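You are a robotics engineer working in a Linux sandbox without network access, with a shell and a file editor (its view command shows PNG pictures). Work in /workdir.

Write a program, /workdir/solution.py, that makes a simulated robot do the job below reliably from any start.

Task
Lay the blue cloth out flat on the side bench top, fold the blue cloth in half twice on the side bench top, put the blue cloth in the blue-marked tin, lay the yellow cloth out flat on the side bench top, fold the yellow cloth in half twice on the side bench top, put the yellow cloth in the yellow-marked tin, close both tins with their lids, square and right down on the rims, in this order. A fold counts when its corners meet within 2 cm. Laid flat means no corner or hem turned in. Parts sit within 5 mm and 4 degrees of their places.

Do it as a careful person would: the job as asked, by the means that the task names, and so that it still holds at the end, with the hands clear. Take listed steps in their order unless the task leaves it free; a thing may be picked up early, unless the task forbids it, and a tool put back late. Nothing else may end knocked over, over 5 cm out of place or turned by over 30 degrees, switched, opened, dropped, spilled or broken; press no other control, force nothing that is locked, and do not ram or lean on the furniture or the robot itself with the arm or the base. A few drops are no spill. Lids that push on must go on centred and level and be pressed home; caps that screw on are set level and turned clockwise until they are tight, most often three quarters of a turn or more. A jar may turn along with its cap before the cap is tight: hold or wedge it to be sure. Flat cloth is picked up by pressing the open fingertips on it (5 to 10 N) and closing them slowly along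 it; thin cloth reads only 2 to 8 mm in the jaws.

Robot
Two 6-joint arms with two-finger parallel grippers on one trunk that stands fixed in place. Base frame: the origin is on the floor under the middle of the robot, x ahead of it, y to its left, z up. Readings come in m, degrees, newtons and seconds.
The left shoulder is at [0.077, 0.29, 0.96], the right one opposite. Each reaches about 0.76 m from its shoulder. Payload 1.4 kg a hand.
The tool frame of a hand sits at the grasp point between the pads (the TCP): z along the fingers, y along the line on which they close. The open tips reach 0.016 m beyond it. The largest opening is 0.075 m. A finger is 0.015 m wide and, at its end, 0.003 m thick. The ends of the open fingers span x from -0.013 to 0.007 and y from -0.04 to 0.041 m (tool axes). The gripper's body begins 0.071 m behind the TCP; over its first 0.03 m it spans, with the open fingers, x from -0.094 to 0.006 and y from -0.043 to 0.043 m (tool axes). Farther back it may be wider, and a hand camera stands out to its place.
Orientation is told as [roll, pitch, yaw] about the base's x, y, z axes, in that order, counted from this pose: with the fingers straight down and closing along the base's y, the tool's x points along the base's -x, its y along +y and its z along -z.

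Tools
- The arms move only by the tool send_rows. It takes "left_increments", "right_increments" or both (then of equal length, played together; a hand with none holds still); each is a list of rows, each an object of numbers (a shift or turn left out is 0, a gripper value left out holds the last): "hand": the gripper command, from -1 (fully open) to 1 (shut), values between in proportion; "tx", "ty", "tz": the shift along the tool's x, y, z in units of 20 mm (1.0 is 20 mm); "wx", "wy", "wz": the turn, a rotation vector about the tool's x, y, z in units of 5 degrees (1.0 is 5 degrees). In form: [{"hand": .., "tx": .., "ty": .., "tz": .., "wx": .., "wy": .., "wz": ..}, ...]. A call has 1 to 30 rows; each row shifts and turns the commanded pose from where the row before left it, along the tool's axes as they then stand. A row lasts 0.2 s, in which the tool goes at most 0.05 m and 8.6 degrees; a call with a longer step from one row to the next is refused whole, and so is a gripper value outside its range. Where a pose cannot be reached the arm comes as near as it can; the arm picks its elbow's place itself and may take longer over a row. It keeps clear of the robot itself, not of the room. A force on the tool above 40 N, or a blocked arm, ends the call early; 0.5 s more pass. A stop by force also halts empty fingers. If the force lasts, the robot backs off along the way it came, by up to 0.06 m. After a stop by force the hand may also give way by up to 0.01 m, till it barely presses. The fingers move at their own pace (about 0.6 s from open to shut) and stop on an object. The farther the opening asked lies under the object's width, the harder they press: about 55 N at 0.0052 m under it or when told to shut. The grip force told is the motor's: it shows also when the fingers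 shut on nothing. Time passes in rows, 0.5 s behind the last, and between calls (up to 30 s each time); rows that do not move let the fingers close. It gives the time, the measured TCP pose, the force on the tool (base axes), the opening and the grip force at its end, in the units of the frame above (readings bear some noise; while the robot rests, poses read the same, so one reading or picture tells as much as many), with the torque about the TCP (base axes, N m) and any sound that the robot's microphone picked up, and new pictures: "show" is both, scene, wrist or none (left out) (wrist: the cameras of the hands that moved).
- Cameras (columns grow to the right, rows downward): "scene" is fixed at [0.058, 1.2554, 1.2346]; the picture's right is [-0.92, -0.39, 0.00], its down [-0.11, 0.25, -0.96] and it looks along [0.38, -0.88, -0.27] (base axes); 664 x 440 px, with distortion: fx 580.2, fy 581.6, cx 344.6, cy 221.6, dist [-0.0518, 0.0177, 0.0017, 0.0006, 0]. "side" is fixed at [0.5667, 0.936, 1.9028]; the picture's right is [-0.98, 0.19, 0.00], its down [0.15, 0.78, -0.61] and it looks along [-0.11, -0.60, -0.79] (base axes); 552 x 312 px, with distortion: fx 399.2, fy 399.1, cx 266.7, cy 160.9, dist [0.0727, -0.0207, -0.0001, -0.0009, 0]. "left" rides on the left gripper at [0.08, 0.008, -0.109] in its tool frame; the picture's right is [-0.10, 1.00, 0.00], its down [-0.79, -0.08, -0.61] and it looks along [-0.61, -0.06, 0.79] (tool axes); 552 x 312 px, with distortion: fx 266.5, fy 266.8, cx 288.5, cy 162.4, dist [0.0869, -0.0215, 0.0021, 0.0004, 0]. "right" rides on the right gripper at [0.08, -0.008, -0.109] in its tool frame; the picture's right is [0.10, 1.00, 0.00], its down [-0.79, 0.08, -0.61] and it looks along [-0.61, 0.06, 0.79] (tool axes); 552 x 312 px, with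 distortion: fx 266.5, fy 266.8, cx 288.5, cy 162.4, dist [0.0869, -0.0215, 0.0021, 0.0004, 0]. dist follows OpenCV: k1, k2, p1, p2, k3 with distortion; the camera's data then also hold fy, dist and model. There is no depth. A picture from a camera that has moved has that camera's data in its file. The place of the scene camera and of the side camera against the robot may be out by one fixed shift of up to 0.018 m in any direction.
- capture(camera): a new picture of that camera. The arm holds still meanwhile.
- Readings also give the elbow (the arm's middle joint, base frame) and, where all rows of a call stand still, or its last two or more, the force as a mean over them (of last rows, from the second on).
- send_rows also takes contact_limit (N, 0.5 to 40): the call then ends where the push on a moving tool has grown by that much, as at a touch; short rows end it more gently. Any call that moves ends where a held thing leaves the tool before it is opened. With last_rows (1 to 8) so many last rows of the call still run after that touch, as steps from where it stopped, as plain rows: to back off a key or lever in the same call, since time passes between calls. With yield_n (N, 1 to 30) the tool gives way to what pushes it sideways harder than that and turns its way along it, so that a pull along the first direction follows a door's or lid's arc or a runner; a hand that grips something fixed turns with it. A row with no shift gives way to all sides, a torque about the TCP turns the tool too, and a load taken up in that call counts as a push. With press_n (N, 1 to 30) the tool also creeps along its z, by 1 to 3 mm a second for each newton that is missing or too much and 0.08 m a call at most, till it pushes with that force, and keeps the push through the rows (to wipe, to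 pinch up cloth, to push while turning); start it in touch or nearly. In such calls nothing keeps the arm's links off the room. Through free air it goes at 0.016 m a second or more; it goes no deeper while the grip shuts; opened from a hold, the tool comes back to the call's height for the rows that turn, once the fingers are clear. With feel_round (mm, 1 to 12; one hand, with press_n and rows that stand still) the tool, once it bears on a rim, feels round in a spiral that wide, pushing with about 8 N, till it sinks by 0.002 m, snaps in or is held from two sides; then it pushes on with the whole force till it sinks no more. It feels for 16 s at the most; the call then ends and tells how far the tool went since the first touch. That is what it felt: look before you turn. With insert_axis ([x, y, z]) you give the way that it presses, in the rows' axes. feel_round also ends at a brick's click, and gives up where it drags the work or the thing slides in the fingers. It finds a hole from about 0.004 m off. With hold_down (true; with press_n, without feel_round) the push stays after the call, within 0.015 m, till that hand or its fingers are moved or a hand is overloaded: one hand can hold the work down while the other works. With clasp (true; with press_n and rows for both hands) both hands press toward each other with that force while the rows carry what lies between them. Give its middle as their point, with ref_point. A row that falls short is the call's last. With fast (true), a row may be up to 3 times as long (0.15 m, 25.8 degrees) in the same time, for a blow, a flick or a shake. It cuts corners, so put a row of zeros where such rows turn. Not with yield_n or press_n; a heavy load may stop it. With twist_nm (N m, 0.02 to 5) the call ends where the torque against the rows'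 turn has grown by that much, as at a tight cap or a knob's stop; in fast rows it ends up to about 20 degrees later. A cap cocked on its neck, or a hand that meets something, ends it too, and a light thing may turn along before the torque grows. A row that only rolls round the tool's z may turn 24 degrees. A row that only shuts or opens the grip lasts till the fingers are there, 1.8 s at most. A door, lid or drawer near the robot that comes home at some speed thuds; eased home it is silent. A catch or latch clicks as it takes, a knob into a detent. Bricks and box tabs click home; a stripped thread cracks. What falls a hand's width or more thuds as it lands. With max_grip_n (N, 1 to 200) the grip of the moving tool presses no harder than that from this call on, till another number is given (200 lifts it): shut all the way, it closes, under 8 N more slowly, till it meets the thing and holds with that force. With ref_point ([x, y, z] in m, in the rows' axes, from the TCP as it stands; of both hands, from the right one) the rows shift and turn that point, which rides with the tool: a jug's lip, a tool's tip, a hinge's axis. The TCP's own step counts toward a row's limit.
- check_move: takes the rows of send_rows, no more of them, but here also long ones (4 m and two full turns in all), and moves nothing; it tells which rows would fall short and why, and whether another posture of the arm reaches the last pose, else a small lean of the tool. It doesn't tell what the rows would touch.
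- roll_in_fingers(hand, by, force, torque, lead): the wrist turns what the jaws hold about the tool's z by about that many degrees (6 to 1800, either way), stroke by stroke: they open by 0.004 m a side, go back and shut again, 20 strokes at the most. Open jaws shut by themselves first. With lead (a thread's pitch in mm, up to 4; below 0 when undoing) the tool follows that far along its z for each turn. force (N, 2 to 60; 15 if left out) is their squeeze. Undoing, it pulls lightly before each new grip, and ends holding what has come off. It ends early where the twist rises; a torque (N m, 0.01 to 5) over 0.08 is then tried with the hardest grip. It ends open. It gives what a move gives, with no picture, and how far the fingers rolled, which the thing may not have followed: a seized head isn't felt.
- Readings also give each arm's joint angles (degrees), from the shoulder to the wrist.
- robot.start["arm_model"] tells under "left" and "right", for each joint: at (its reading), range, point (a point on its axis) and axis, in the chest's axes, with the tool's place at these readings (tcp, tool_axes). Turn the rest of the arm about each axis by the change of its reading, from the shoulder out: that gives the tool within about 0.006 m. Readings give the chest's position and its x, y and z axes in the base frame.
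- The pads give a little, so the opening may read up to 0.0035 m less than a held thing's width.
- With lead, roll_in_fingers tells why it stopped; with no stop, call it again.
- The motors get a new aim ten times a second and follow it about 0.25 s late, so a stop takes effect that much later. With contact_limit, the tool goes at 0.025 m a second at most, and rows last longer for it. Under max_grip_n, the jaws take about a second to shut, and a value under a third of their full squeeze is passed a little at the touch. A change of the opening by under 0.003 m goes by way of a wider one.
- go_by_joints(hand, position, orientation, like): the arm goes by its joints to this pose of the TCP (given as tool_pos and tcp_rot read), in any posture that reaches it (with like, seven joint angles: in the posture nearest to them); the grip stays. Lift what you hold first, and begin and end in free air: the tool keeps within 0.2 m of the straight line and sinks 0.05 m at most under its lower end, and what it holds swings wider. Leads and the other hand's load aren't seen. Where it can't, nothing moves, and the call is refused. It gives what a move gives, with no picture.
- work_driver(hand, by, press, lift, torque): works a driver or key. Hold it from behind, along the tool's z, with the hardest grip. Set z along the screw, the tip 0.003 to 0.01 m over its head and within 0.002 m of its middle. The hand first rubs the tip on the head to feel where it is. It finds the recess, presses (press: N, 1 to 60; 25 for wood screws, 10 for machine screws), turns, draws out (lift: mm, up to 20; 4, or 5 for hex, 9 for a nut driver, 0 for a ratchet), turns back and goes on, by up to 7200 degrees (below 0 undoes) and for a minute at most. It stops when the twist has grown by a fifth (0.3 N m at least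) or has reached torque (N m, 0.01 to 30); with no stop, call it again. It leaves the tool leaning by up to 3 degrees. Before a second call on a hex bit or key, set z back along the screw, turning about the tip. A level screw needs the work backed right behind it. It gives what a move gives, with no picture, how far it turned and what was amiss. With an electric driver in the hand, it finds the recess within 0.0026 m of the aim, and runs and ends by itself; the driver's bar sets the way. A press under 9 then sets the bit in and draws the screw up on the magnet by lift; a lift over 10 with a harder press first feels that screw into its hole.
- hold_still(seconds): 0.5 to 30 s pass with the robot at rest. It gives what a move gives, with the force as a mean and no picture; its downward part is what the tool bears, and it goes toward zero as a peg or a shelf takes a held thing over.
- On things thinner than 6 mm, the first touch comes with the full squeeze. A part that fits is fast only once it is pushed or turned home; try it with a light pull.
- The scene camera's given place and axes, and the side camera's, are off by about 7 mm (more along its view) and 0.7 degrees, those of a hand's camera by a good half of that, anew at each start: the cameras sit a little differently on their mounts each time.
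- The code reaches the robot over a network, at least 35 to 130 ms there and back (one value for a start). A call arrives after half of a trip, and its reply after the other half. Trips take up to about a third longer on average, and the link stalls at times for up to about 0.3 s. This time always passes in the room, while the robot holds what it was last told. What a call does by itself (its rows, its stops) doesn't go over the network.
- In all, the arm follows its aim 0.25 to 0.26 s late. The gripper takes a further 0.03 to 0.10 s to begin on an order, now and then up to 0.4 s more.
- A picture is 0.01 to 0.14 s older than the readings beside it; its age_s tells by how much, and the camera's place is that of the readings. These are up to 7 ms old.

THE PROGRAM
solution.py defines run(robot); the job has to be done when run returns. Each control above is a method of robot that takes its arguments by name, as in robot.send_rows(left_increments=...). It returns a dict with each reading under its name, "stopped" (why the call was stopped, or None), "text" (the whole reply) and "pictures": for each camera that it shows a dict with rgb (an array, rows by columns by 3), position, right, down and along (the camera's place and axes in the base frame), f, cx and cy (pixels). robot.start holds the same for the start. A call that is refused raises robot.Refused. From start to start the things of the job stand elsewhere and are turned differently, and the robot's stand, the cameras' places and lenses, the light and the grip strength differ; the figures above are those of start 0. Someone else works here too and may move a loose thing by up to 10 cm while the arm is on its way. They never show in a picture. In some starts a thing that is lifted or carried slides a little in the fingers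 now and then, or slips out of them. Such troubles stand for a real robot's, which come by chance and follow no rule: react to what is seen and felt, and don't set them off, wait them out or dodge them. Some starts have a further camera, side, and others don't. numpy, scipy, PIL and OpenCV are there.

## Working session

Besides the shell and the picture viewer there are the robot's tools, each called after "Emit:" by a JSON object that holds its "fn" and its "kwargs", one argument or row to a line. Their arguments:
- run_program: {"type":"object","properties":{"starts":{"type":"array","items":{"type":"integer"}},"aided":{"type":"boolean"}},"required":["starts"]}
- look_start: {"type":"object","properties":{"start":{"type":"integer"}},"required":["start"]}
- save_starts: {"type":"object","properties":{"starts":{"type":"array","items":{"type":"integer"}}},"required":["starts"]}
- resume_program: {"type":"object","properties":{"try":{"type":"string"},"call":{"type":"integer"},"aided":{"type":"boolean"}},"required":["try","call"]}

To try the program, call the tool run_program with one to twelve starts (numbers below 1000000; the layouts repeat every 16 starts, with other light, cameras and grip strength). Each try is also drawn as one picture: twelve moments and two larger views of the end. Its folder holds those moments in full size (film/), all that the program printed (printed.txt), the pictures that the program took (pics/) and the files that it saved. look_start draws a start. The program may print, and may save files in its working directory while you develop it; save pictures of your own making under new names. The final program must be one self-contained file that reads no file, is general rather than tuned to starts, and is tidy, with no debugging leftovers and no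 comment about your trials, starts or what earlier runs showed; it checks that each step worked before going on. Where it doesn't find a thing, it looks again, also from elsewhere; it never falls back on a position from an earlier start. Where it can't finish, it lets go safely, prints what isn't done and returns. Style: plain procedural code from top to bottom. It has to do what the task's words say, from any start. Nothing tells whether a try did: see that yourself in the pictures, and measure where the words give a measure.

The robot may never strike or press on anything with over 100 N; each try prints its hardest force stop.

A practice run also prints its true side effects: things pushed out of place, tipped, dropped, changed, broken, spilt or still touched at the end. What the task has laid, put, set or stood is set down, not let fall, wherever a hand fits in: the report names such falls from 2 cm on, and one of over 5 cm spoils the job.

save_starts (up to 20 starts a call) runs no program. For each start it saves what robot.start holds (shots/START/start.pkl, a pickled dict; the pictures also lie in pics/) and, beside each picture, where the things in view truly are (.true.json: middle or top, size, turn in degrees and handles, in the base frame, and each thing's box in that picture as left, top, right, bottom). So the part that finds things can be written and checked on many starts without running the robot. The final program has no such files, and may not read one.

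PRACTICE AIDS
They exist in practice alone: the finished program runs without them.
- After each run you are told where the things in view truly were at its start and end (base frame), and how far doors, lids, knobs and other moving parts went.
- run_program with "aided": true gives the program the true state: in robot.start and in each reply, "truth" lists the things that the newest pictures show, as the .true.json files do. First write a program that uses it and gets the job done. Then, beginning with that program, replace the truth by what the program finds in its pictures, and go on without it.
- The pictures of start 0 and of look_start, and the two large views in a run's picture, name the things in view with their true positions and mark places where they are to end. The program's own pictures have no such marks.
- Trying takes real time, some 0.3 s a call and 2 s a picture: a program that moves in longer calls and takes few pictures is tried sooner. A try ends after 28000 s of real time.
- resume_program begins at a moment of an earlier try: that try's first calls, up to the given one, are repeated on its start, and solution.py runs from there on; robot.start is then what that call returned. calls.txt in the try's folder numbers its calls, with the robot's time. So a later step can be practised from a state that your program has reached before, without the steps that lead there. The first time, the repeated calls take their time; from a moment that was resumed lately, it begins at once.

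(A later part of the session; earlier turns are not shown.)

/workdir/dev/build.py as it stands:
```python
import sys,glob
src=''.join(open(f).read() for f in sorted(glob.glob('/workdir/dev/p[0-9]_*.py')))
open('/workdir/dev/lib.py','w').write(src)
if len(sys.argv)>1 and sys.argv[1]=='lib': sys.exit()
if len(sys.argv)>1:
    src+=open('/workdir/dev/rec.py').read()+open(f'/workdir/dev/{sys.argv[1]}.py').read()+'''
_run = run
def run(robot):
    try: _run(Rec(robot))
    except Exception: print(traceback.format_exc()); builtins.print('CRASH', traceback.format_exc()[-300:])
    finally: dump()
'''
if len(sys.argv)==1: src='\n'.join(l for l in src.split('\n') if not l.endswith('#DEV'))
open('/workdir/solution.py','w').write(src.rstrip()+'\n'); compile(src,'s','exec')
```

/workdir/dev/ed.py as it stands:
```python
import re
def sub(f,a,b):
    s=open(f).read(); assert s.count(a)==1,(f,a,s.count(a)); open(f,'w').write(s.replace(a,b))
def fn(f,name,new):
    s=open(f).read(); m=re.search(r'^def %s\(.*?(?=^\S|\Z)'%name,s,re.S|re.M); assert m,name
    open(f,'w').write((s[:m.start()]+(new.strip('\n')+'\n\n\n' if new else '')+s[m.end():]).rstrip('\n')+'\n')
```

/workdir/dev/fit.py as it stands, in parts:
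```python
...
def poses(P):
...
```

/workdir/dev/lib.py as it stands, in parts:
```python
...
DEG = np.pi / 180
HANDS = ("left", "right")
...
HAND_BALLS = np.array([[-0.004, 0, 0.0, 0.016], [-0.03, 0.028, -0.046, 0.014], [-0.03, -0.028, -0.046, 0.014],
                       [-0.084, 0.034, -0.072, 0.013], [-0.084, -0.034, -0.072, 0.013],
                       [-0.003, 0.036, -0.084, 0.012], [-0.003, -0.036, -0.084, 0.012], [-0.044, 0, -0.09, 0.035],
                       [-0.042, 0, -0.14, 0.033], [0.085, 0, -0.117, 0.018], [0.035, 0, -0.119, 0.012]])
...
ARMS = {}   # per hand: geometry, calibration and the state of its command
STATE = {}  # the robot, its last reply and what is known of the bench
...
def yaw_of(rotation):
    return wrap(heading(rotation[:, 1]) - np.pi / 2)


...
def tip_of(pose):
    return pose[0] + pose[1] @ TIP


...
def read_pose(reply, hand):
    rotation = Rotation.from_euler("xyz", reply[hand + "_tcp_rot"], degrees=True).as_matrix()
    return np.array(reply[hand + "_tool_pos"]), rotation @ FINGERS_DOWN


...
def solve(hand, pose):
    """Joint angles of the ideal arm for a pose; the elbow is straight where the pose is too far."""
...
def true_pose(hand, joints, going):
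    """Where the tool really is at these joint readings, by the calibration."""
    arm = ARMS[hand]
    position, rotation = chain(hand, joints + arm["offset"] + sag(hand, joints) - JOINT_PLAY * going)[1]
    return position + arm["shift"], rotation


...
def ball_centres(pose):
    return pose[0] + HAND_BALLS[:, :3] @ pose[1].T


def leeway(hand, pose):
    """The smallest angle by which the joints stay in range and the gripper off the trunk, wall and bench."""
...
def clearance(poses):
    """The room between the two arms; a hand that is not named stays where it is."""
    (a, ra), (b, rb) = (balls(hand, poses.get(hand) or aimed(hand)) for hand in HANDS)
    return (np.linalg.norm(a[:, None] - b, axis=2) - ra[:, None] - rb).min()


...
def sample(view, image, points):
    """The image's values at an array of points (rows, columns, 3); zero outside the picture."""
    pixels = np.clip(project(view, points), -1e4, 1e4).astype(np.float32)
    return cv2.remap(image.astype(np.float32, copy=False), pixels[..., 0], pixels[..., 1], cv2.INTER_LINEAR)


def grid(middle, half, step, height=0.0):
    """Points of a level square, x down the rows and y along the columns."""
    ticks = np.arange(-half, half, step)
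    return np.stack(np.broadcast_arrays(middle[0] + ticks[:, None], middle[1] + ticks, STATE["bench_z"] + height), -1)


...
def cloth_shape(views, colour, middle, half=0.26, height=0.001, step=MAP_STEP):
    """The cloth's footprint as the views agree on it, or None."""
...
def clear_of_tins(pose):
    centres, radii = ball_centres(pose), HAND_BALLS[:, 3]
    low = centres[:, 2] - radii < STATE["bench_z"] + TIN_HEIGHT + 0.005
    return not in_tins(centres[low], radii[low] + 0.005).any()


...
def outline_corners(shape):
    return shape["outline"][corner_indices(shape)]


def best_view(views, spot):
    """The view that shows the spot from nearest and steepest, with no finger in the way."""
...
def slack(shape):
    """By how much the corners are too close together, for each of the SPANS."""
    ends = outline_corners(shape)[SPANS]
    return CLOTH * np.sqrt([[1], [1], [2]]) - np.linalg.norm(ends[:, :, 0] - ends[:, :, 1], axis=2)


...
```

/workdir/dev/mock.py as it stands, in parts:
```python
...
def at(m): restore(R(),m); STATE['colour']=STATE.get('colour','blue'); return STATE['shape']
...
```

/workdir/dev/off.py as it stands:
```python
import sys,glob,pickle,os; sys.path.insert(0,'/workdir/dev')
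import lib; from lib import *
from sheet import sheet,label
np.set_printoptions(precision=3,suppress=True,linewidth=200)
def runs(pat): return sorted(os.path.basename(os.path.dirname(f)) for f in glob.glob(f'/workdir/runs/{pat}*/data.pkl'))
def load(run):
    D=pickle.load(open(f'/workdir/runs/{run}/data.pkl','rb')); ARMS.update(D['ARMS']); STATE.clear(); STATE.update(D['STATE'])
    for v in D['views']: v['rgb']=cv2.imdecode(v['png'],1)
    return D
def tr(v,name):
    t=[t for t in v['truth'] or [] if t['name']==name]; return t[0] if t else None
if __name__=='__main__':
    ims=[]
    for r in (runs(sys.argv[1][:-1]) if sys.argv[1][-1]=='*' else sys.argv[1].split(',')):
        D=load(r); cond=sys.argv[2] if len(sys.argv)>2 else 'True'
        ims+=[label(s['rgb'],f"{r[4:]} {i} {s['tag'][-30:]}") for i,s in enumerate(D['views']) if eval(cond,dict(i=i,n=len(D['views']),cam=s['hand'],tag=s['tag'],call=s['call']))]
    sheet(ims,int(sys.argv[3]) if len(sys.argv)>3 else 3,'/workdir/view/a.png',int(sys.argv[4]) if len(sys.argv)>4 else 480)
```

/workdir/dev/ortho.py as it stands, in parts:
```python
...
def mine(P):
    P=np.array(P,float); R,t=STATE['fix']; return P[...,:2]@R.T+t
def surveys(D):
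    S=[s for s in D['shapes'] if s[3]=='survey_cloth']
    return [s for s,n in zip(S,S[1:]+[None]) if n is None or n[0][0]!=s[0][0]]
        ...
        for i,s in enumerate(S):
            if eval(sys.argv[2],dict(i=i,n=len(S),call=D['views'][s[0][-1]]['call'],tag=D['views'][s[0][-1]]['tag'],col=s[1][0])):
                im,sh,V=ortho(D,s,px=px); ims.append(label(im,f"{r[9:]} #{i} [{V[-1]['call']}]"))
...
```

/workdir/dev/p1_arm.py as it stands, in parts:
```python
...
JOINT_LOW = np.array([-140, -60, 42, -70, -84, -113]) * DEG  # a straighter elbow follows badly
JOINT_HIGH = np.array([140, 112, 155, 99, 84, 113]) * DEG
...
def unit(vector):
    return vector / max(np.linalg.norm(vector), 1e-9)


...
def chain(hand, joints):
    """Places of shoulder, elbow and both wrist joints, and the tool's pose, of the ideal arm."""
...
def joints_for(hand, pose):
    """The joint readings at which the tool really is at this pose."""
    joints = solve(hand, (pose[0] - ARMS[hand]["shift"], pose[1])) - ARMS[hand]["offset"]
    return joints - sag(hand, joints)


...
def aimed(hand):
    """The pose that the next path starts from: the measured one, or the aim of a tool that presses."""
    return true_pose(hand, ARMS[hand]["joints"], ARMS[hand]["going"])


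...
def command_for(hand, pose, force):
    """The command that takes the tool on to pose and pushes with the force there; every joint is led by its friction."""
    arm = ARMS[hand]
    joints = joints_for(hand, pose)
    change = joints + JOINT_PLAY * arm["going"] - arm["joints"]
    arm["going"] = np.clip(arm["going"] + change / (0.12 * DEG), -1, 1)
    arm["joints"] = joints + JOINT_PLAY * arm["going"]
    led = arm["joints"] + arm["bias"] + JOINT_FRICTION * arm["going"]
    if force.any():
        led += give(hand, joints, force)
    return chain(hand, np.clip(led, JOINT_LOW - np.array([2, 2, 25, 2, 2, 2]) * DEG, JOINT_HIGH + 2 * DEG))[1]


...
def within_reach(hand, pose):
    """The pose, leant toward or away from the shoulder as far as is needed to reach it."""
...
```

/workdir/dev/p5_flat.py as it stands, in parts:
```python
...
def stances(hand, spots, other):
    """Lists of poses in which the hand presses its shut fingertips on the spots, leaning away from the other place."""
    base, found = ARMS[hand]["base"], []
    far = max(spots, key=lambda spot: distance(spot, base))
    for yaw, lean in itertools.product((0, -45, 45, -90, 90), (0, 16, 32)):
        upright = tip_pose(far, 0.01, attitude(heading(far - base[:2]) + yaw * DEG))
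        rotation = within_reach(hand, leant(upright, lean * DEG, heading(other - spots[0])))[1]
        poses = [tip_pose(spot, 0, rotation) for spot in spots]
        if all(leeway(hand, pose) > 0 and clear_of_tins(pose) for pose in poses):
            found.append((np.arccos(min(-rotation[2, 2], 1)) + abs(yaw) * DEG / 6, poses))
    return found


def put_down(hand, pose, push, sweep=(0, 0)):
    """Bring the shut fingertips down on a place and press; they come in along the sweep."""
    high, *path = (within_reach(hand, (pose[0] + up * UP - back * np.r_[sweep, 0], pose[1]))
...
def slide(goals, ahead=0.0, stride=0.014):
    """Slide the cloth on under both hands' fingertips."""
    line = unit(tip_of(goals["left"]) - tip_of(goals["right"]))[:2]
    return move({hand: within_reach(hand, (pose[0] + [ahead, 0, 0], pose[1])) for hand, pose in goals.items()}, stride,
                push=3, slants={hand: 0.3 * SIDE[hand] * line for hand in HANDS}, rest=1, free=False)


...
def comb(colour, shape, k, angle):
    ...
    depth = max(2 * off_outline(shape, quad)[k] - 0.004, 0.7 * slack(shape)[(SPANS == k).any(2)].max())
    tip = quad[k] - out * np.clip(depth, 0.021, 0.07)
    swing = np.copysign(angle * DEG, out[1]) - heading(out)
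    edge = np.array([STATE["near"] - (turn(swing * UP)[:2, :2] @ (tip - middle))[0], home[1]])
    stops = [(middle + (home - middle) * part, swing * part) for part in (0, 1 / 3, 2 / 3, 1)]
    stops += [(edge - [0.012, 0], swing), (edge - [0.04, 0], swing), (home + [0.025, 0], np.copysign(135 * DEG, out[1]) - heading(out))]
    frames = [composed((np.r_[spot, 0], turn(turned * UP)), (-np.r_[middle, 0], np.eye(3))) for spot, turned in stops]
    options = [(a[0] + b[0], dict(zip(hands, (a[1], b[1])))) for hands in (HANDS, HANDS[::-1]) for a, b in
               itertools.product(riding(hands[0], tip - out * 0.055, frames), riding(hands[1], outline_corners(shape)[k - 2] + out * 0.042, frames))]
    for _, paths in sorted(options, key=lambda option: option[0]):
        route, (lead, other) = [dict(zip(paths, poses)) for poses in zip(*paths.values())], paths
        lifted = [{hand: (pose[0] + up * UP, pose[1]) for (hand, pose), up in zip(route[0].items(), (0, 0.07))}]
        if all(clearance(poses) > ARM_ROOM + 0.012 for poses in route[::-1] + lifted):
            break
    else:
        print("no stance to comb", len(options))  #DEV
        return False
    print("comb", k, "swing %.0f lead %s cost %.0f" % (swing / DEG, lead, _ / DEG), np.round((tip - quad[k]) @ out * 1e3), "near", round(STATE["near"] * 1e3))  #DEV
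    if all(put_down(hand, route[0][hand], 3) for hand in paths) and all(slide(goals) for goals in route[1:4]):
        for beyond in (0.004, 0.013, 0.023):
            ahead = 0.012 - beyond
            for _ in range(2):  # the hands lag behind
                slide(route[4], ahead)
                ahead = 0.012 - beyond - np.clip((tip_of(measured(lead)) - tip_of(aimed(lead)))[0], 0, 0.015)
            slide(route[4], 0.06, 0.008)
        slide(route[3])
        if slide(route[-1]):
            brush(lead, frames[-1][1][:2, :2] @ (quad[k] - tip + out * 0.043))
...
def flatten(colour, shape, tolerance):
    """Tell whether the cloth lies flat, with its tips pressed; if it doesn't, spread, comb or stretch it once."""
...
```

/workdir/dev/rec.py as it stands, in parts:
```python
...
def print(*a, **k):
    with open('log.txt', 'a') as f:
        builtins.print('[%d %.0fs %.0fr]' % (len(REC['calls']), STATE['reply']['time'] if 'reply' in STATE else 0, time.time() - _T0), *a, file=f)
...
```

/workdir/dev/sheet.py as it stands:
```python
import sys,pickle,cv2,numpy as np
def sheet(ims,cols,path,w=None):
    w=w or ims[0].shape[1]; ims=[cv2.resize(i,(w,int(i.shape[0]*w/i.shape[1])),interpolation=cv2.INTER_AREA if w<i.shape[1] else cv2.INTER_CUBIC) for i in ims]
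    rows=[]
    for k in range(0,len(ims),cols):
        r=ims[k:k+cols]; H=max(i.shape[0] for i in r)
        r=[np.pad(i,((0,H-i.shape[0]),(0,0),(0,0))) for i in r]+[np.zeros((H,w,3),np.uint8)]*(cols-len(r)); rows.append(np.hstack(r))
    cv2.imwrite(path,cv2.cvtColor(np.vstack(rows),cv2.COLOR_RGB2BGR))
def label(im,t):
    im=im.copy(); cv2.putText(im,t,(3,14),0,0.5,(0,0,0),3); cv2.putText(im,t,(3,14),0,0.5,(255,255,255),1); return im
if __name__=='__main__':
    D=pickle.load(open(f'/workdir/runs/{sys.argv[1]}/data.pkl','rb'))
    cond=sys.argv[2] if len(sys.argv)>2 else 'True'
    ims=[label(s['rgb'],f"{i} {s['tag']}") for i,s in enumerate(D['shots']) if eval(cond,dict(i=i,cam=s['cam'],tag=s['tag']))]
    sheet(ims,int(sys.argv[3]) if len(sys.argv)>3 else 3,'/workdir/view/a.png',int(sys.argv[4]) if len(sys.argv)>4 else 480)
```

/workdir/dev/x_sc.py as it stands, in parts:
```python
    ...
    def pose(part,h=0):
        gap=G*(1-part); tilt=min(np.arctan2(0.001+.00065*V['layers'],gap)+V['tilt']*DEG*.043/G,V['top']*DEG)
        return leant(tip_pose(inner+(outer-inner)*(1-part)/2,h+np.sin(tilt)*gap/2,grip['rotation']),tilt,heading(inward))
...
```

View /workdir/view/a.png

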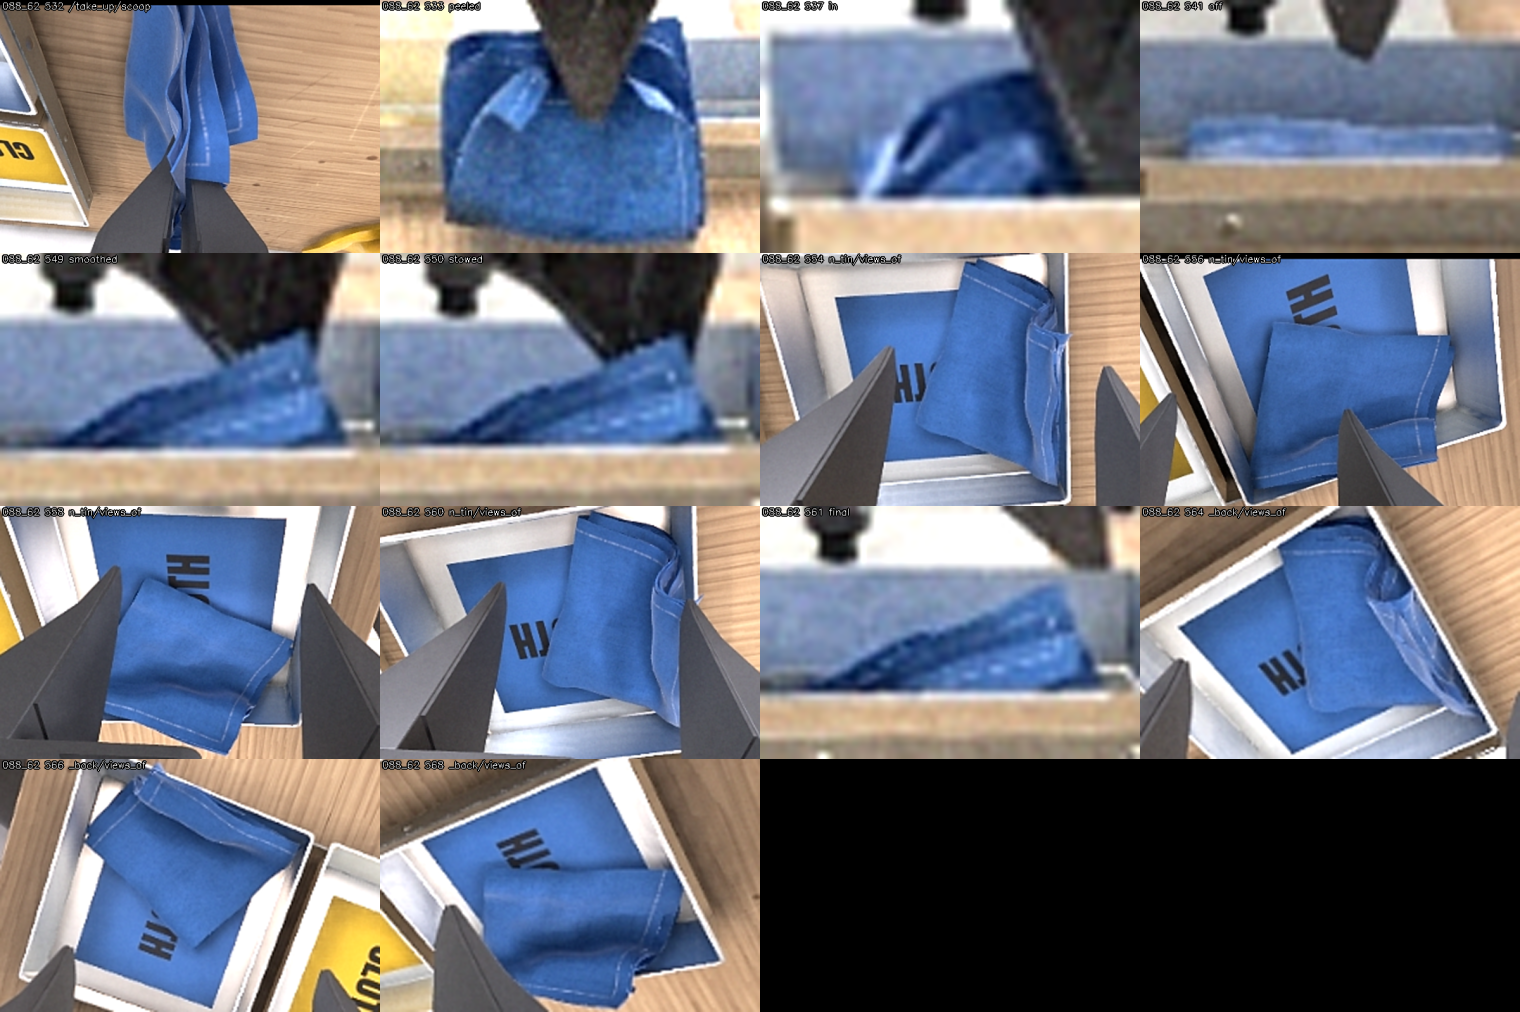

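```bash
cd /workdir/dev; sed -n '196,201p' ../runs/088_start62/calls.txt | cut -c1-200; cat > /tmp/c.py <<'E'
from off import *
for r,a,b in (('088_start62',193,203),('088_start62',237,246),('088_start52',506,516),('088_start52',672,682)):
    D=load(r); print(r,'near',round(STATE['near'],3),ARMS['right']['shift'],ARMS['right']['base'])
    for i in range(a,b):
        c=D['calls'][i-1]; o=c['out']
        if 'right_tool_pos' not in o: continue
        s='%d %s'%(i,c['by'][-3])
        for h in HANDS[::-1]:
            p=read_pose(o,h); q=c['cmd'][h]; j=solve(h,q)
            s+=' | %s tip %s cmd-meas %s'%(h[0],np.round(tip_of(true_pose(h,solve(h,p),np.zeros(6)))*1e3).astype(int),np.round((q[0]-p[0])*1e3).astype(int))+(' j %s F %s'%(np.round(j/DEG).astype(int),np.round(o[h+'_contact_force']).astype(int)) if h=='right' else '')
        print(s)
E
cp /tmp/c.py t_c.py; python3 build.py lib; python3 t_c.py | sed 's/  */ /g'
```

```text
196 402.9 s send_rows
197 404.0 s send_rows
198 404.9 s send_rows
199 405.7 s send_rows
200 406.6 s send_rows
201 407.6 s send_rows
088_start62 near 0.194 [ 0.003 -0.003 0.001] [ 0.06 -0.3 0.96]
193 slide | r tip [224 50 740] cmd-meas [-10 -12 -12] j [ 52 40 100 30 -14 88] F [3 1 5] | l tip [392 176 733] cmd-meas [-4 -3 2]
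194 slide | r tip [224 51 740] cmd-meas [-11 -13 -12] j [ 52 40 100 30 -14 89] F [3 0 6] | l tip [390 175 733] cmd-meas [-4 -2 2]
195 slide | r tip [268 47 738] cmd-meas [ 6 -12 -19] j [ 44 49 85 40 -16 80] F [-3 -1 4] | l tip [448 178 731] cmd-meas [ 0 2 -9]
196 slide | r tip [214 51 740] cmd-meas [-10 -13 -12] j [ 53 39 102 29 -14 90] F [3 0 5] | l tip [380 177 734] cmd-meas [-2 -4 2]
197 slide | r tip [214 51 740] cmd-meas [-11 -13 -12] j [ 54 39 102 28 -14 90] F [3 1 5] | l tip [379 176 734] cmd-meas [-3 -3 2]
198 slide | r tip [215 50 739] cmd-meas [ 62 -17 -23] j [ 44 49 85 40 -16 80] F [ 0 -1 6] | l tip [382 178 732] cmd-meas [67 4 -9]
199 slide | r tip [215 50 739] cmd-meas [117 -21 -28] j [ 39 56 70 49 -16 75] F [-1 -2 6] | l tip [395 180 731] cmd-meas [103 11 -13]
200 slide | r tip [215 50 739] cmd-meas [148 -28 -29] j [ 36 61 61 54 -16 67] F [-1 -2 6] | l tip [406 184 730] cmd-meas [109 15 -12]
201 rise | r tip [213 45 741] cmd-meas [ 7 10 21] j [ 52 36 99 31 -15 89] F [0 0 0] | l tip [406 187 733] cmd-meas [ 6 -6 27]
202 rise | r tip [214 43 801] cmd-meas [ 3 9 29] j [ 52 26 96 44 -15 89] F [0 0 0] | l tip [405 190 797] cmd-meas [ 2 -6 39]
088_start62 near 0.194 [ 0.003 -0.003 0.001] [ 0.06 -0.3 0.96]
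237 slide | r tip [225 54 740] cmd-meas [-12 -14 -13] j [ 52 39 101 29 -13 91] F [3 1 6] | l tip [393 189 733] cmd-meas [-5 -2 1]
238 slide | r tip [274 50 737] cmd-meas [ 3 -14 -21] j [ 44 49 85 40 -15 82] F [-2 -1 5] | l tip [452 192 731] cmd-meas [ 1 2 -10]
239 slide | r tip [218 53 740] cmd-meas [-10 -14 -13] j [ 53 39 102 28 -13 92] F [ 3 -1 5] | l tip [386 188 734] cmd-meas [-3 -2 1]
240 slide | r tip [213 54 740] cmd-meas [-10 -15 -13] j [ 54 39 103 28 -13 92] F [3 1 6] | l tip [383 188 733] cmd-meas [-5 -1 1]
241 slide | r tip [215 52 739] cmd-meas [ 66 -19 -25] j [ 44 49 85 40 -15 82] F [-1 -1 6] | l tip [386 190 732] cmd-meas [ 68 6 -10]
242 slide | r tip [215 52 739] cmd-meas [118 -24 -28] j [ 39 56 71 48 -16 76] F [ 0 -2 6] | l tip [398 193 731] cmd-meas [104 2 -14]
243 slide | r tip [215 52 739] cmd-meas [149 -31 -29] j [ 36 61 61 54 -16 69] F [-1 -2 5] | l tip [402 195 730] cmd-meas [116 9 -13]
244 rise | r tip [212 45 741] cmd-meas [ 8 13 21] j [ 53 35 100 29 -15 91] F [1 0 0] | l tip [403 196 733] cmd-meas [ 6 -4 27]
245 rise | r tip [213 46 802] cmd-meas [ 4 8 28] j [ 53 25 97 42 -15 91] F [ 0 0 -1] | l tip [406 201 798] cmd-meas [-2 -7 38]
088_start52 near 0.162 [-0.003 0.003 0. ] [ 0.06 -0.3 0.96]
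506 slide | r tip [191 21 737] cmd-meas [-4 2 -3] j [ 55 47 85 55 -12 54] F [3 1 2] | l tip [355 142 733] cmd-meas [-1 -2 2]
507 slide | r tip [191 21 737] cmd-meas [-5 2 -3] j [ 55 46 85 55 -12 55] F [3 2 2] | l tip [355 142 733] cmd-meas [-2 -2 2]
508 slide | r tip [244 20 735] cmd-meas [ 8 -5 -15] j [ 48 56 69 65 -10 46] F [-3 0 3] | l tip [410 143 731] cmd-meas [ 4 8 -10]
509 slide | r tip [185 22 738] cmd-meas [-8 -1 -3] j [ 57 52 76 67 -10 57] F [3 1 3] | l tip [346 139 733] cmd-meas [-2 0 2]
510 slide | r tip [184 23 737] cmd-meas [ -7 1 -17] j [58 64 60 81 -8 59] F [ 0 -3 5] | l tip [345 139 733] cmd-meas [-6 0 1]
511 slide | r tip [183 22 737] cmd-meas [67 -2 -5] j [ 48 55 69 65 -11 46] F [ 1 -1 6] | l tip [347 142 732] cmd-meas [ 63 6 -12]
512 slide | r tip [184 22 737] cmd-meas [163 -5 -19] j [ 39 67 47 72 -11 37] F [1 0 6] | l tip [355 143 731] cmd-meas [146 7 -12]
513 slide | r tip [184 22 737] cmd-meas [191 -11 -20] j [ 37 68 43 71 -11 30] F [1 0 6] | l tip [360 145 731] cmd-meas [158 15 -11]
514 rise | r tip [184 23 739] cmd-meas [ 2 2 21] j [57 56 64 81 -9 57] F [2 2 0] | l tip [366 149 733] cmd-meas [ 2 -6 27]
515 rise | r tip [184 24 804] cmd-meas [ 1 1 28] j [ 58 54 52 100 -8 58] F [-1 0 0] | l tip [376 152 800] cmd-meas [-13 -7 36]
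088_start52 near 0.162 [-0.003 0.003 0. ] [ 0.06 -0.3 0.96]
672 slide | r tip [242 12 735] cmd-meas [ 9 -5 -15] j [47 55 72 65 -9 50] F [-3 -2 4] | l tip [408 168 730] cmd-meas [ 3 3 -7]
673 slide | r tip [188 15 737] cmd-meas [-2 0 -4] j [ 54 46 87 55 -12 59] F [3 1 2] | l tip [349 165 732] cmd-meas [ 3 -3 3]
674 slide | r tip [188 15 737] cmd-meas [-2 0 -4] j [ 54 46 87 55 -12 59] F [2 2 2] | l tip [349 165 732] cmd-meas [ 3 -2 3]
675 slide | r tip [241 13 735] cmd-meas [ 10 -6 -15] j [47 55 72 65 -9 50] F [-3 0 5] | l tip [409 168 730] cmd-meas [ 2 3 -7]
676 slide | r tip [196 17 736] cmd-meas [-25 -13 -17] j [ 57 55 76 70 -10 61] F [2 0 5] | l tip [352 167 731] cmd-meas [-10 -5 3]
677 slide | r tip [196 17 736] cmd-meas [-23 -4 -17] j [ 57 56 74 69 -11 61] F [2 0 6] | l tip [341 164 732] cmd-meas [-8 -3 0]
678 slide | r tip [195 17 736] cmd-meas [ 56 -4 -17] j [ 47 56 71 63 -11 50] F [2 0 6] | l tip [351 162 731] cmd-meas [ 53 7 -10]
679 slide | r tip [195 17 736] cmd-meas [137 -9 -18] j [ 39 67 47 76 -10 43] F [1 0 6] | l tip [361 164 730] cmd-meas [125 6 -11]
680 slide | r tip [195 17 737] cmd-meas [166 -16 -18] j [ 37 69 44 75 -10 35] F [1 2 8] | l tip [369 167 729] cmd-meas [132 11 -10]
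681 rise | r tip [193 14 739] cmd-meas [ 7 9 21] j [ 54 50 73 72 -10 58] F [ 1 -1 0] | l tip [371 169 732] cmd-meas [ 6 -4 28]
```

```bash
cd /workdir/dev; python3 ortho.py '088:63,69,52' "(r[-2:]=='63' and 200<call<560) if 0 else True" 9 170 2>&1 | tail -1; sed -i 's/dict(i=i,n=len(S)/dict(r=int(r[9:]),i=i,n=len(S)/' ortho.py; python3 ortho.py '088:63,69,52,57' "r==63 and i in(4,5,8,12) or r==69 and i in (3,5,8,16) or r==52 and i>7 or r==57 and i in (1,4,6)" 7 225
```

```text
(no output)
```

View /workdir/view/a.png

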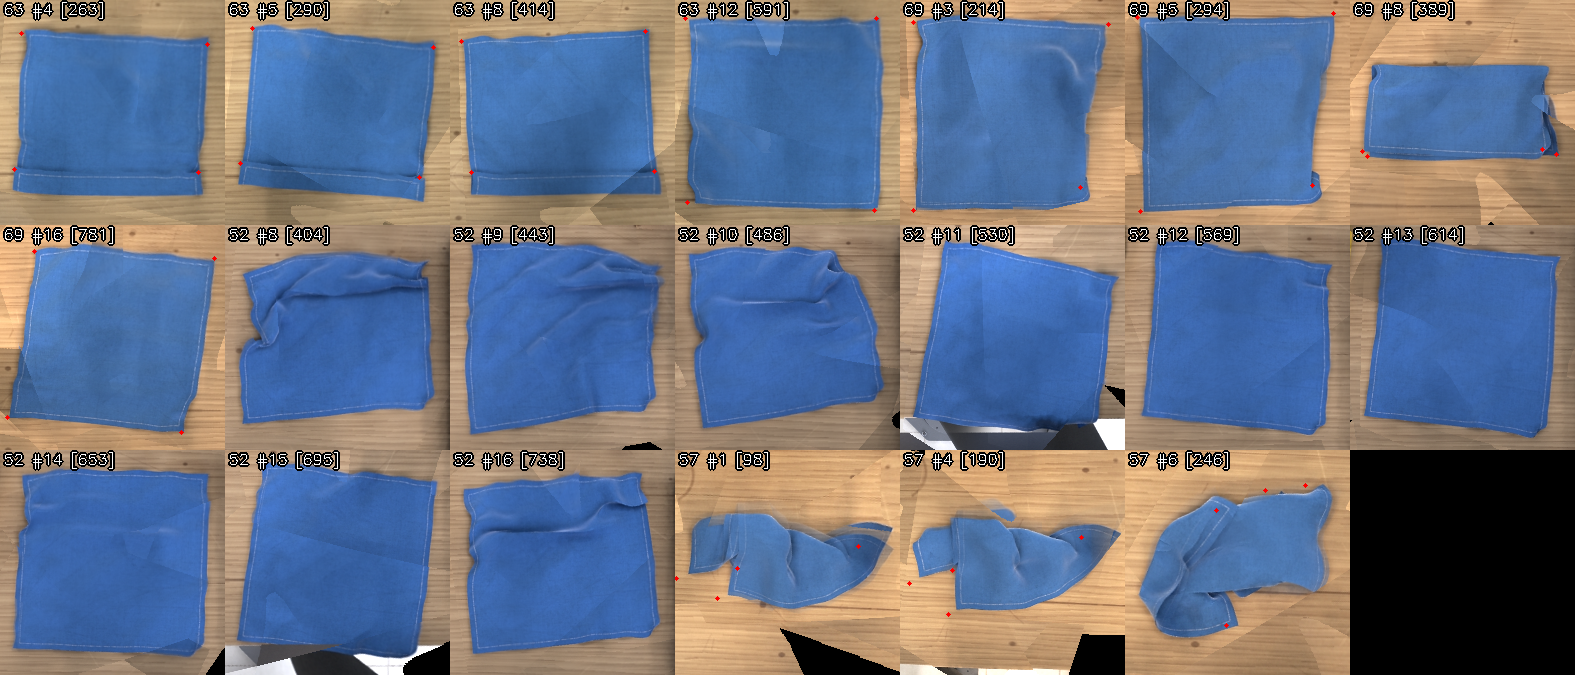

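```bash
cd /workdir/dev; cat > t_c.py <<'E'
from off import *
def pl(p):
    x,y,z=(ball_centres(p)-ARMS['right']['base']).T
    d=np.hypot(np.maximum(x-.124,0),np.maximum(abs(z+.138)-.036,0))-HAND_BALLS[:,3]; return '%d:%.0f'%(d.argmin(),d.min()*1e3)
for r,I in (('088_start62',(194,197,237,240)),('088_start52',(507,509,510,674,676,677))):
    D=load(r)
    for i in I:
        c=D['calls'][i-1]; p=read_pose(c['out'],'right'); q=c['cmd']['right']
        print(r,i,'yaw %.0f'%(yaw_of(p[1])/DEG),'meas',pl(p),'cmd',pl(q),'next',pl((p[0]+[.014,-.013,-.02],q[1])),'arms %.0f'%(1e3*clearance(c['cmd'])),'lee %.1f'%(leeway('right',true_pose('right',solve('right',p),np.zeros(6)))/DEG))
E
python3 t_c.py; grep -n "ISTT\|isn't\|follow\|pinch \|plan" ../runs/088_start57/log.txt | head -32 | cut -c1-150
```

```text
088_start62 194 yaw -37 meas 9:16 cmd 9:4 next 9:3 arms 50 lee 2.6
088_start62 197 yaw -37 meas 9:17 cmd 9:4 next 9:-2 arms 50 lee 2.7
088_start62 237 yaw -39 meas 9:17 cmd 9:3 next 9:5 arms 59 lee 2.7
088_start62 240 yaw -39 meas 9:17 cmd 9:4 next 9:-2 arms 59 lee 2.8
088_start52 507 yaw -0 meas 9:11 cmd 10:6 next 9:-9 arms 49 lee 1.9
088_start52 509 yaw 0 meas 10:11 cmd 10:4 next 9:-7 arms 30 lee 1.9
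088_start52 510 yaw 1 meas 9:12 cmd 9:-9 next 9:-11 arms 1 lee 1.9
088_start52 674 yaw -5 meas 10:11 cmd 10:6 next 9:-9 arms 54 lee 1.8
088_start52 676 yaw -4 meas 9:11 cmd 9:-8 next 9:-10 arms 21 lee 1.8
088_start52 677 yaw -4 meas 9:11 cmd 9:-7 next 9:-9 arms 14 lee 1.8
4:[80 160s 285r] plan: way -1 cost 3.5
5:[85 170s 296r]    follow [12 23] 0.95
6:[85 170s 296r] the cloth isn't where it was seen True True
9:[100 195s 319r] plan: way -1 cost 6.5
10:[105 206s 328r]    follow [ 2 32] 0.96
11:[105 206s 328r] the cloth isn't where it was seen True False
14:[123 235s 356r]    follow [-3  3] 0.97
15:[130 255s 415r]   pinch left [0.4  0.28] yaw 26 lean 0 corner 0 off 25 gap 0.0 tilt 2.5 outer 7,3.2 inner 7,3.2 F 0,13 T 0.04
16:[137 263s 429r]    follow [-8 -1] 0.91
17:[144 284s 476r]   pinch left [0.39 0.28] yaw 26 lean 0 corner 0 off 23 gap 0.0 tilt 3.3 outer 10,4.2 inner 10,4.2 F -1,12 T 0.09
18:[151 291s 489r]    follow [-2  3] 0.94
19:[156 305s 516r]   pinch left [0.39 0.28] yaw 26 lean 0 corner 0 off 11 gap 0.0 tilt 2.6 outer 12,4.5 inner 12,4.5 F 1,13 T 0.07
22:[173 327s 540r] plan: way -1 cost 9.1
23:[178 335s 548r]    follow [-5 35] 0.96
24:[178 335s 548r] the cloth isn't where it was seen True False
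27:[192 358s 573r] plan: way -1 cost 16.7
28:[195 363s 579r]    follow [ 3 33] 0.97
29:[195 363s 579r] the cloth isn't where it was seen True False
32:[213 390s 602r]    follow [ 1 -1] 0.98
33:[217 405s 628r]   pinch left [0.37 0.1 ] yaw -48 lean 0 corner 2 off 81 gap 0.4 tilt -0.4 outer -3,1.6 inner -3,1.6 F -1,13 T -0.02
34:[224 413s 637r]    follow [ 3 11] 0.94
35:[229 426s 671r]   pinch left [0.37 0.11] yaw -48 lean 0 corner 2 off 82 gap 1.4 tilt -0.4 outer 0,1.5 inner 2,1.5 F -0,12 T -0.05
38:[248 468s 747r] plan: way -1 cost 11.6
39:[253 478s 756r]    follow [12 18] 0.96
40:[259 492s 790r]   pinch right [0.47 0.05] yaw 9 lean 22 corner 1 off 19 gap 1.8 tilt -0.6 outer -2,2.8 inner 0,2.8 F -1,11 T -0.00
44:[279 525s 840r] plan: way -1 cost 11.4
45:[284 534s 847r]    follow [ 5 12] 0.97
46:[289 550s 895r]   pinch right [0.35 0.02] yaw -58 lean 0 corner 1 off 91 gap 0.7 tilt 0.3 outer 0,3.1 inner 1,3.1 F -0,13 T -0.02
48:[297 558s 912r]    follow [-3  1] 0.91
49:[304 579s 968r]   pinch right [0.35 0.02] yaw -58 lean 0 corner 1 off 91 gap 2.5 tilt 0.3 outer 1,2.9 inner 3,2.9 F 1,13 T -0.00
50:[310 587s 993r]    follow [  5 -23] 0.96
53:[319 603s 1057r]   pinch left [0.38 0.18] yaw 43 lean 0 corner 3 off 81 gap 2.2 tilt 0.5 outer 1,3.0 inner 3,3.0 F 1,16 T -0.01
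```

```bash
cd /workdir/dev; cat > t_e.py <<'E'
from off import *
from ortho import surveys
# t_e.py RUN:start idx k ... : corner close-ups from the two best views
ims=[]
for spec in sys.argv[1:]:
    r,I,k=spec.split(':'); D=load(r); S=surveys(D)
    for i in map(int,I.split(',')):
        s=S[i]; V=[D['views'][j] for j in s[0]]; sh=cloth_shape(V,*s[1],**s[2]); tip=outline_corners(sh)[int(k)]
        for n in range(2):
            v=best_view(V,tip); V=[w for w in V if w is not v]
            im=sample(v,v['rgb'],grid(tip,.03,.0003,.001))[::-1,::-1]; im=np.clip((im-im.mean((0,1)))*1.8+im.mean((0,1))*1.15,0,255).astype(np.uint8)
            ims.append(label(np.ascontiguousarray(im[:200,:200]),'%s #%d'%(r[9:],i)))
sheet(ims,8,'/workdir/view/a.png',190)
E
python3 t_e.py 088_start52:8,9,11,12,13,14,15,16:0
```

```text
(no output)
```

View /workdir/view/a.png

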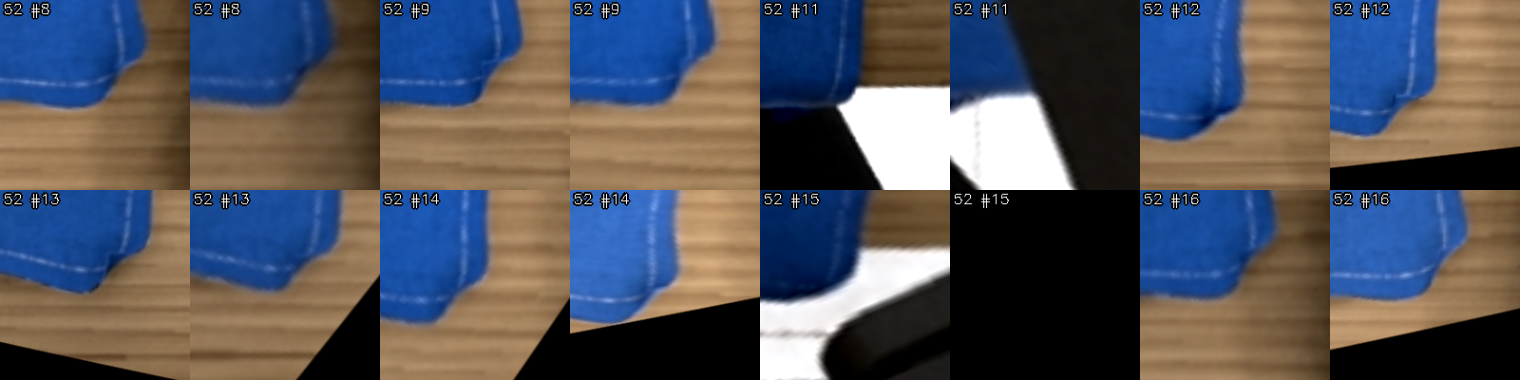

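```bash
cd /workdir/dev; cat > t_c.py <<'E'
from off import *
from ortho import surveys,mine
D=load('088_start52'); S=surveys(D); s=S[15]; V=[D['views'][j] for j in s[0]]; sh=cloth_shape(V,*s[1],**s[2]); print(outline_corners(sh)[0],sh['outline'][:,0].min(),STATE['near'])
for r in runs('088'):
    D=load(r); t=[tr(v,'side bench top') for v in D['views']]; t=[x for x in t if x][0]
    if 'fix' in STATE: print(r,'%.0f'%(STATE['near']*1e3),'true %.0f'%(mine([t['top'][0]-.254,0.0])[0]*1e3),'base',ARMS['right']['base'][0].round(3),end=' | ')
E
python3 t_c.py; python3 - <<'E'
from ed import *
f='p1_arm.py'
fn(f,'leeway','''def off_plate(hand, pose):
    """The room between the gripper and the plate that carries the arms, and the direction in which it grows."""
    x, y, z = (ball_centres(pose) - ARMS[hand]["base"]).T
    ways = np.c_[np.maximum(x - 0.124, 0), 0 * y, z - np.clip(z, -0.174, -0.102)]
    room = np.linalg.norm(ways, axis=1) - HAND_BALLS[:, 3]
    return room.min(), unit(ways[room.argmin()])


def leeway(hand, pose):
    """The smallest angle by which the joints stay in range and the gripper off the trunk, wall and bench."""
    joints = joints_for(hand, pose)
    ideal = chain(hand, joints)[1]
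    x, y, z = (ball_centres(ideal) - ARMS[hand]["base"]).T
    foot = np.sqrt(x * x + y * y + np.maximum(z, 0) ** 2) - 0.075
    x, _, z = ball_centres(pose).T
    bench = np.r_[1, z[1:] - min(STATE["bench_z"], z[0] - 0.012)]
    room = min(np.min([foot, STATE["far"] - x, bench] - HAND_BALLS[:, 3]), off_plate(hand, ideal)[0])
    return min((joints - JOINT_LOW).min(), (JOINT_HIGH - joints).min(), room / 0.35)
''')
sub(f,'''    return chain(hand, np.clip(led, JOINT_LOW - np.array([2, 2, 25, 2, 2, 2]) * DEG, JOINT_HIGH + 2 * DEG))[1]
''','''    command = chain(hand, np.clip(led, JOINT_LOW - np.array([2, 2, 25, 2, 2, 2]) * DEG, JOINT_HIGH + 2 * DEG))[1]
    room, way = off_plate(hand, command)
    return command[0] + way * max(0.003 - room, 0), command[1]
''')
f='p5_flat.py'
sub(f,'''            if all(leeway(hand, pose) > 0 and clear_of_tins(pose) for pose in poses):
                found.append((max(np.arccos(min(-pose[1][2, 2], 1)) for pose in poses), poses))
    return found


def slide''','''            if all(leeway(hand, pose) > 0 and clear_of_tins(pose) for pose in poses):
                cramped = max(0.02 - off_plate(hand, chain(hand, joints_for(hand, poses[-2]))[1])[0], 0)
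                found.append((max(np.arccos(min(-pose[1][2, 2], 1)) for pose in poses) + 50 * cramped, poses))
    return found


def slide''')
sub(f,'{hand: within_reach(hand, (pose[0] + [ahead, 0, 0], pose[1])) for hand','{hand: (pose[0] + [ahead, 0, 0], pose[1]) for hand')
sub(f,'tip - out * 0.055','tip - out * 0.06'); sub(f,'(0.004, 0.013, 0.023)','(0.005, 0.016, 0.028)')
E
python3 build.py x_all; cat > /tmp/q.py <<'E'
_s=slide
def slide(g,a=0.,s=.014):
    r=_s(g,a,s)
    if a<-.015: print(*[(h,np.round(tip_of(aimed(h)),3),'lean %.0f'%(np.arccos(-aimed(h)[1][2,2])/DEG),round(off_plate(h,chain(h,ARMS[h]['joints'])[1])[0]*1e3)) for h in list(g)[:1]])
    return r
for m in ('088_start62/mark_176.pkl','088_start62/mark_219.pkl','088_start52/mark_487.pkl','088_start52/mark_654.pkl','088_start69/mark_216.pkl'):
    sh=at(m); STATE['combings']=0; flatten('blue',sh,.007)
E
python3 mock.py < /tmp/q.py | cut -c1-170 | grep -v "flat?" | uniq -f3
```

```text
[ 0.152 -0.018] 0.14193151064435214 0.16221266807561618
088_start48 266 true 279 base 0.06 | 088_start50 211 true 221 base 0.06 | 088_start51 262 true 273 base 0.06 | 088_start55 206 true 214 base 0.06 | 088_start57 267 true 278 base 0.06 | 088_start58 211 true 223 base 0.06 | 088_start60 216 true 223 base 0.06 | 088_start61 259 true 270 base 0.06 | 088_start62 194 true 202 base 0.06 | 088_start63 212 true 220 base 0.06 | 088_start69 183 true 192 base 0.06 | [0 362s 4r] comb 1 swing -94 lead right cost 56 -21.0 near 194
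[0 394s 4r] ('right', array([0.212, 0.051, 0.732]), 'lean 16', 8)
[0 405s 4r] NOTE brushed  1,-0.0 F -1,0
[0 431s 9r] comb 0 swing 4 lead right cost 46 -34.0 near 194
[0 464s 9r] ('right', array([0.212, 0.051, 0.732]), 'lean 26', 23)
[0 475s 9r] NOTE brushed  1,-0.0 F 0,-2 
[0 1000s 15r] comb 0 swing -17 lead right cost 79 -33.0 near 162
[0 1035s 15r] ('right', array([0.18 , 0.033, 0.732]), 'lean 26', 14)
[0 1046s 15r] NOTE brushed  1,-0.0 F -1,-0 
[0 1326s 21r] comb 0 swing -3 lead right cost 53 -21.0 near 162
[0 1361s 21r] ('right', array([0.18 , 0.025, 0.732]), 'lean 26', 11)
[0 1372s 21r] NOTE brushed  1,-0.0 F 1,-0 
[0 423s 27r] comb 0 swing -1 lead right cost 72 -21.0 near 183
[0 456s 27r] ('right', array([0.201, 0.026, 0.728]), 'lean 26', 11)
[0 467s 27r] NOTE brushed  1,-0.0 F -1,1 
```

```bash
cd /workdir/dev; cat > t_c.py <<'E'
from off import *
from ortho import surveys,mine
for r in ('088_start62','088_start57'):
    D=load(r); seen=set()
    for v in D['views']:
        t=tr(v,'blue cloth')
        for c in (t['own_corners'] if t else []):
            if c[2]<.7295 and tuple(c) not in seen: seen.add(tuple(c)); print(r,v['call'],c,'x-near %.0f'%((mine(c)[0]-STATE['near'])*1e3))
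    print([tr(v,'side bench top') for v in D['views'] if tr(v,'side bench top')][0])
E
python3 t_c.py | cut -c1-250 | awk 'NR%3==1 || /name/'; grep -h " ear " ../runs/079*/log.txt | head -12
```

```text
088_start62 209 [0.199, 0.015, 0.716] x-near -22
{'name': 'side bench top', 'top': [0.484, 0.01, 0.73], 'size': [1.0, 0.508], 'yaw': -90.0}
{'name': 'side bench top', 'top': [0.534, -0.09, 0.73], 'size': [1.0, 0.508], 'yaw': -90.0}
[491 944s 1510r]  ear out x -4 z -12 diag 331 lag [2, 11]
[493 948s 1517r]  ear in x 18 z 1 diag 348 lag [-12, -2]
[496 951s 1523r]  ear out x -7 z -23 diag 330 lag [2, 13]
[498 954s 1529r]  ear in x 18 z 1 diag 349 lag [-12, -2]
[501 958s 1535r]  ear out x -7 z -29 diag 322 lag [0, 13]
[503 961s 1542r]  ear in x 18 z 1 diag 350 lag [-12, 1]
[223 443s 884r]  ear out x -11 z -11 diag 321 lag [-3, 7]
[225 446s 891r]  ear in x 12 z 1 diag 322 lag [-17, -1]
[228 449s 898r]  ear out x -15 z -22 diag 299 lag [-4, 5]
[230 453s 905r]  ear in x 12 z 1 diag 323 lag [-17, -1]
[233 455s 912r]  ear out x -14 z -29 diag 295 lag [-3, 8]
[235 459s 921r]  ear in x 13 z 1 diag 318 lag [-17, -1]
```

```bash
cd /workdir/runs; python3 - <<'E'
import glob,re
A=[];B=[]
for f in sorted(glob.glob('08[0258]_start*/log.txt')):
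    L=[re.sub(r'^\[.*?\] *','',l.strip()) for l in open(f)]
    for i,l in enumerate(L):
        if l.startswith('fold1 pairs'):
            e=[x for x in L[i:i+8] if x.startswith('extent 1')]
            n=[x for x in L[i+1:i+70] if x.startswith(('drawn all','flat?','plan'))]
            if e: A.append((float(e[0].split()[-1]),max(map(int,re.findall(r'(\d+) \[.*?\]\+',l))),n[0].split()[2] if n and n[0][0]=='d' else '-'))
        if l.startswith('drawn all'):
            e=[x for x in L[i:i+8] if x.startswith('extent 2')]; c=[x for x in L[i:i+8] if x.startswith('extent corner')]
            if e: B.append((float(e[0].split()[-1]),int(l.split()[2]),''.join(c[0].split()[-2:]) if c else ''))
for Z in (A,B):
    for k in sorted({a[0] for a in Z}): print(k,' '.join('%d/%s'%a[1:] for a in sorted(Z) if a[0]==k))
    print()
E
cd ../dev; cat > /tmp/q.py <<'E'
import glob,re
P=builtins.print
for f in sorted(glob.glob('/workdir/runs/08[58]_start*/log.txt')):
    L=open(f).read().splitlines()
    for i,l in enumerate(L):
        if 'MARK round' in l and 'flat?' in L[i+1] and 'state open' in L[i-1]:
            sh=at(f[14:-7]+'mark_%s.pkl'%l.split()[-1]); w=slack(sh).max()
            if w>.014: continue
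            h=ndimage.grey_closing(sh['hem'].astype(np.uint8),9,mode='wrap')
            P('%s/w%.0f/%d'%(L[i-1].split()[5][2:] ,w*1e3,(h==0).sum()),STATE['colour'][0],end='  ')
E
python3 mock.py < /tmp/q.py
```

```text
0.91 15/-
0.92 12/- 21/-
0.93 14/39 16/- 23/41
0.94 12/23 16/35 18/73 27/41 34/37
0.95 9/20 14/21 18/31 19/26 20/- 22/- 22/- 23/-
0.96 6/22 7/15 7/31 8/23 9/- 9/20 9/41 11/12 13/20 16/13 18/21 18/41 19/23 21/18 24/24 27/30
0.97 4/11 6/10 6/18 6/31 7/14 8/- 9/17 9/19 9/8 10/22 10/88 13/17 17/23
0.98 6/14 6/18 6/25 7/20 8/18 8/22 9/13 9/20 10/18 10/22 14/24 18/27
0.99 7/16 9/22 13/21

0.84 88/
0.85 41/d1r94
0.9 30/d2r22 73/
0.91 18/ 31/d1r242 41/d2r65
0.93 24/d3r104
0.94 21/d17r20 35/d3r82 41/d20r25
0.95 18/d14r28 22/d20r17 23/d18r26 27/d26r20 31/ 37/d13r38 39/
0.96 11/d6r19 14/d8r11 14/d9r13 17/d8r18 18/d16r29 18/d5r20 20/d12r24 20/d17r18 21/d5r23 23/d15r13 23/d21r13 31/d17r27
0.97 10/d9r14 12/d6r14 13/d6r17 15/d7r18 16/d9r14 20/d10r15 22/d13r18 22/d17r18
0.98 17/d10r20 18/d12r17 19/d8r16 21/d11r21 22/d12r15 23/d15r23 25/d16r16
0.99 13/d3r16 22/d15r25
1.0 24/d16r19

0/w0/60 b  0/w1/0 b  98/w0/9 b  0/w-1/21 b  99/w3/35 b  96/w14/10 b  96/w5/14 b  91/w14/30 b  98/w1/57 b  0/w-0/12 b  97/w9/94 b  99/w-1/67 b  98/w-2/122 y  0/w7/0 b  97/w9/114 y  92/w9/152 b  97/w-0/107 b  93/w11/166 b  98/w-1/125 b  98/w2/38 b  95/w6/176 y  0/w-3/130 y  97/w3/23 b  94/w10/14 b  93/w9/9 b  97/w4/13 b  0/w3/0 b  99/w2/9 b  99/w0/10 b  0/w-1/13 b  98/w3/80 y  97/w11/62 b  99/w3/47 b  95/w10/11 b  99/w1/0 b  98/w13/21 b  99/w6/22 b  0/w-1/24 b  98/w12/44 y  0/w-4/110 y  97/w8/104 y  99/w11/30 b  0/w10/10 b  97/w9/14 b  97/w7/9 b  97/w6/29 b  99/w-0/11 b  0/w8/50 b  0/w-2/0 b  0/w2/0 b  98/w2/68 b  96/w11/43 b  0/w-2/44 b  91/w13/147 b  99/w0/0 b  
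```

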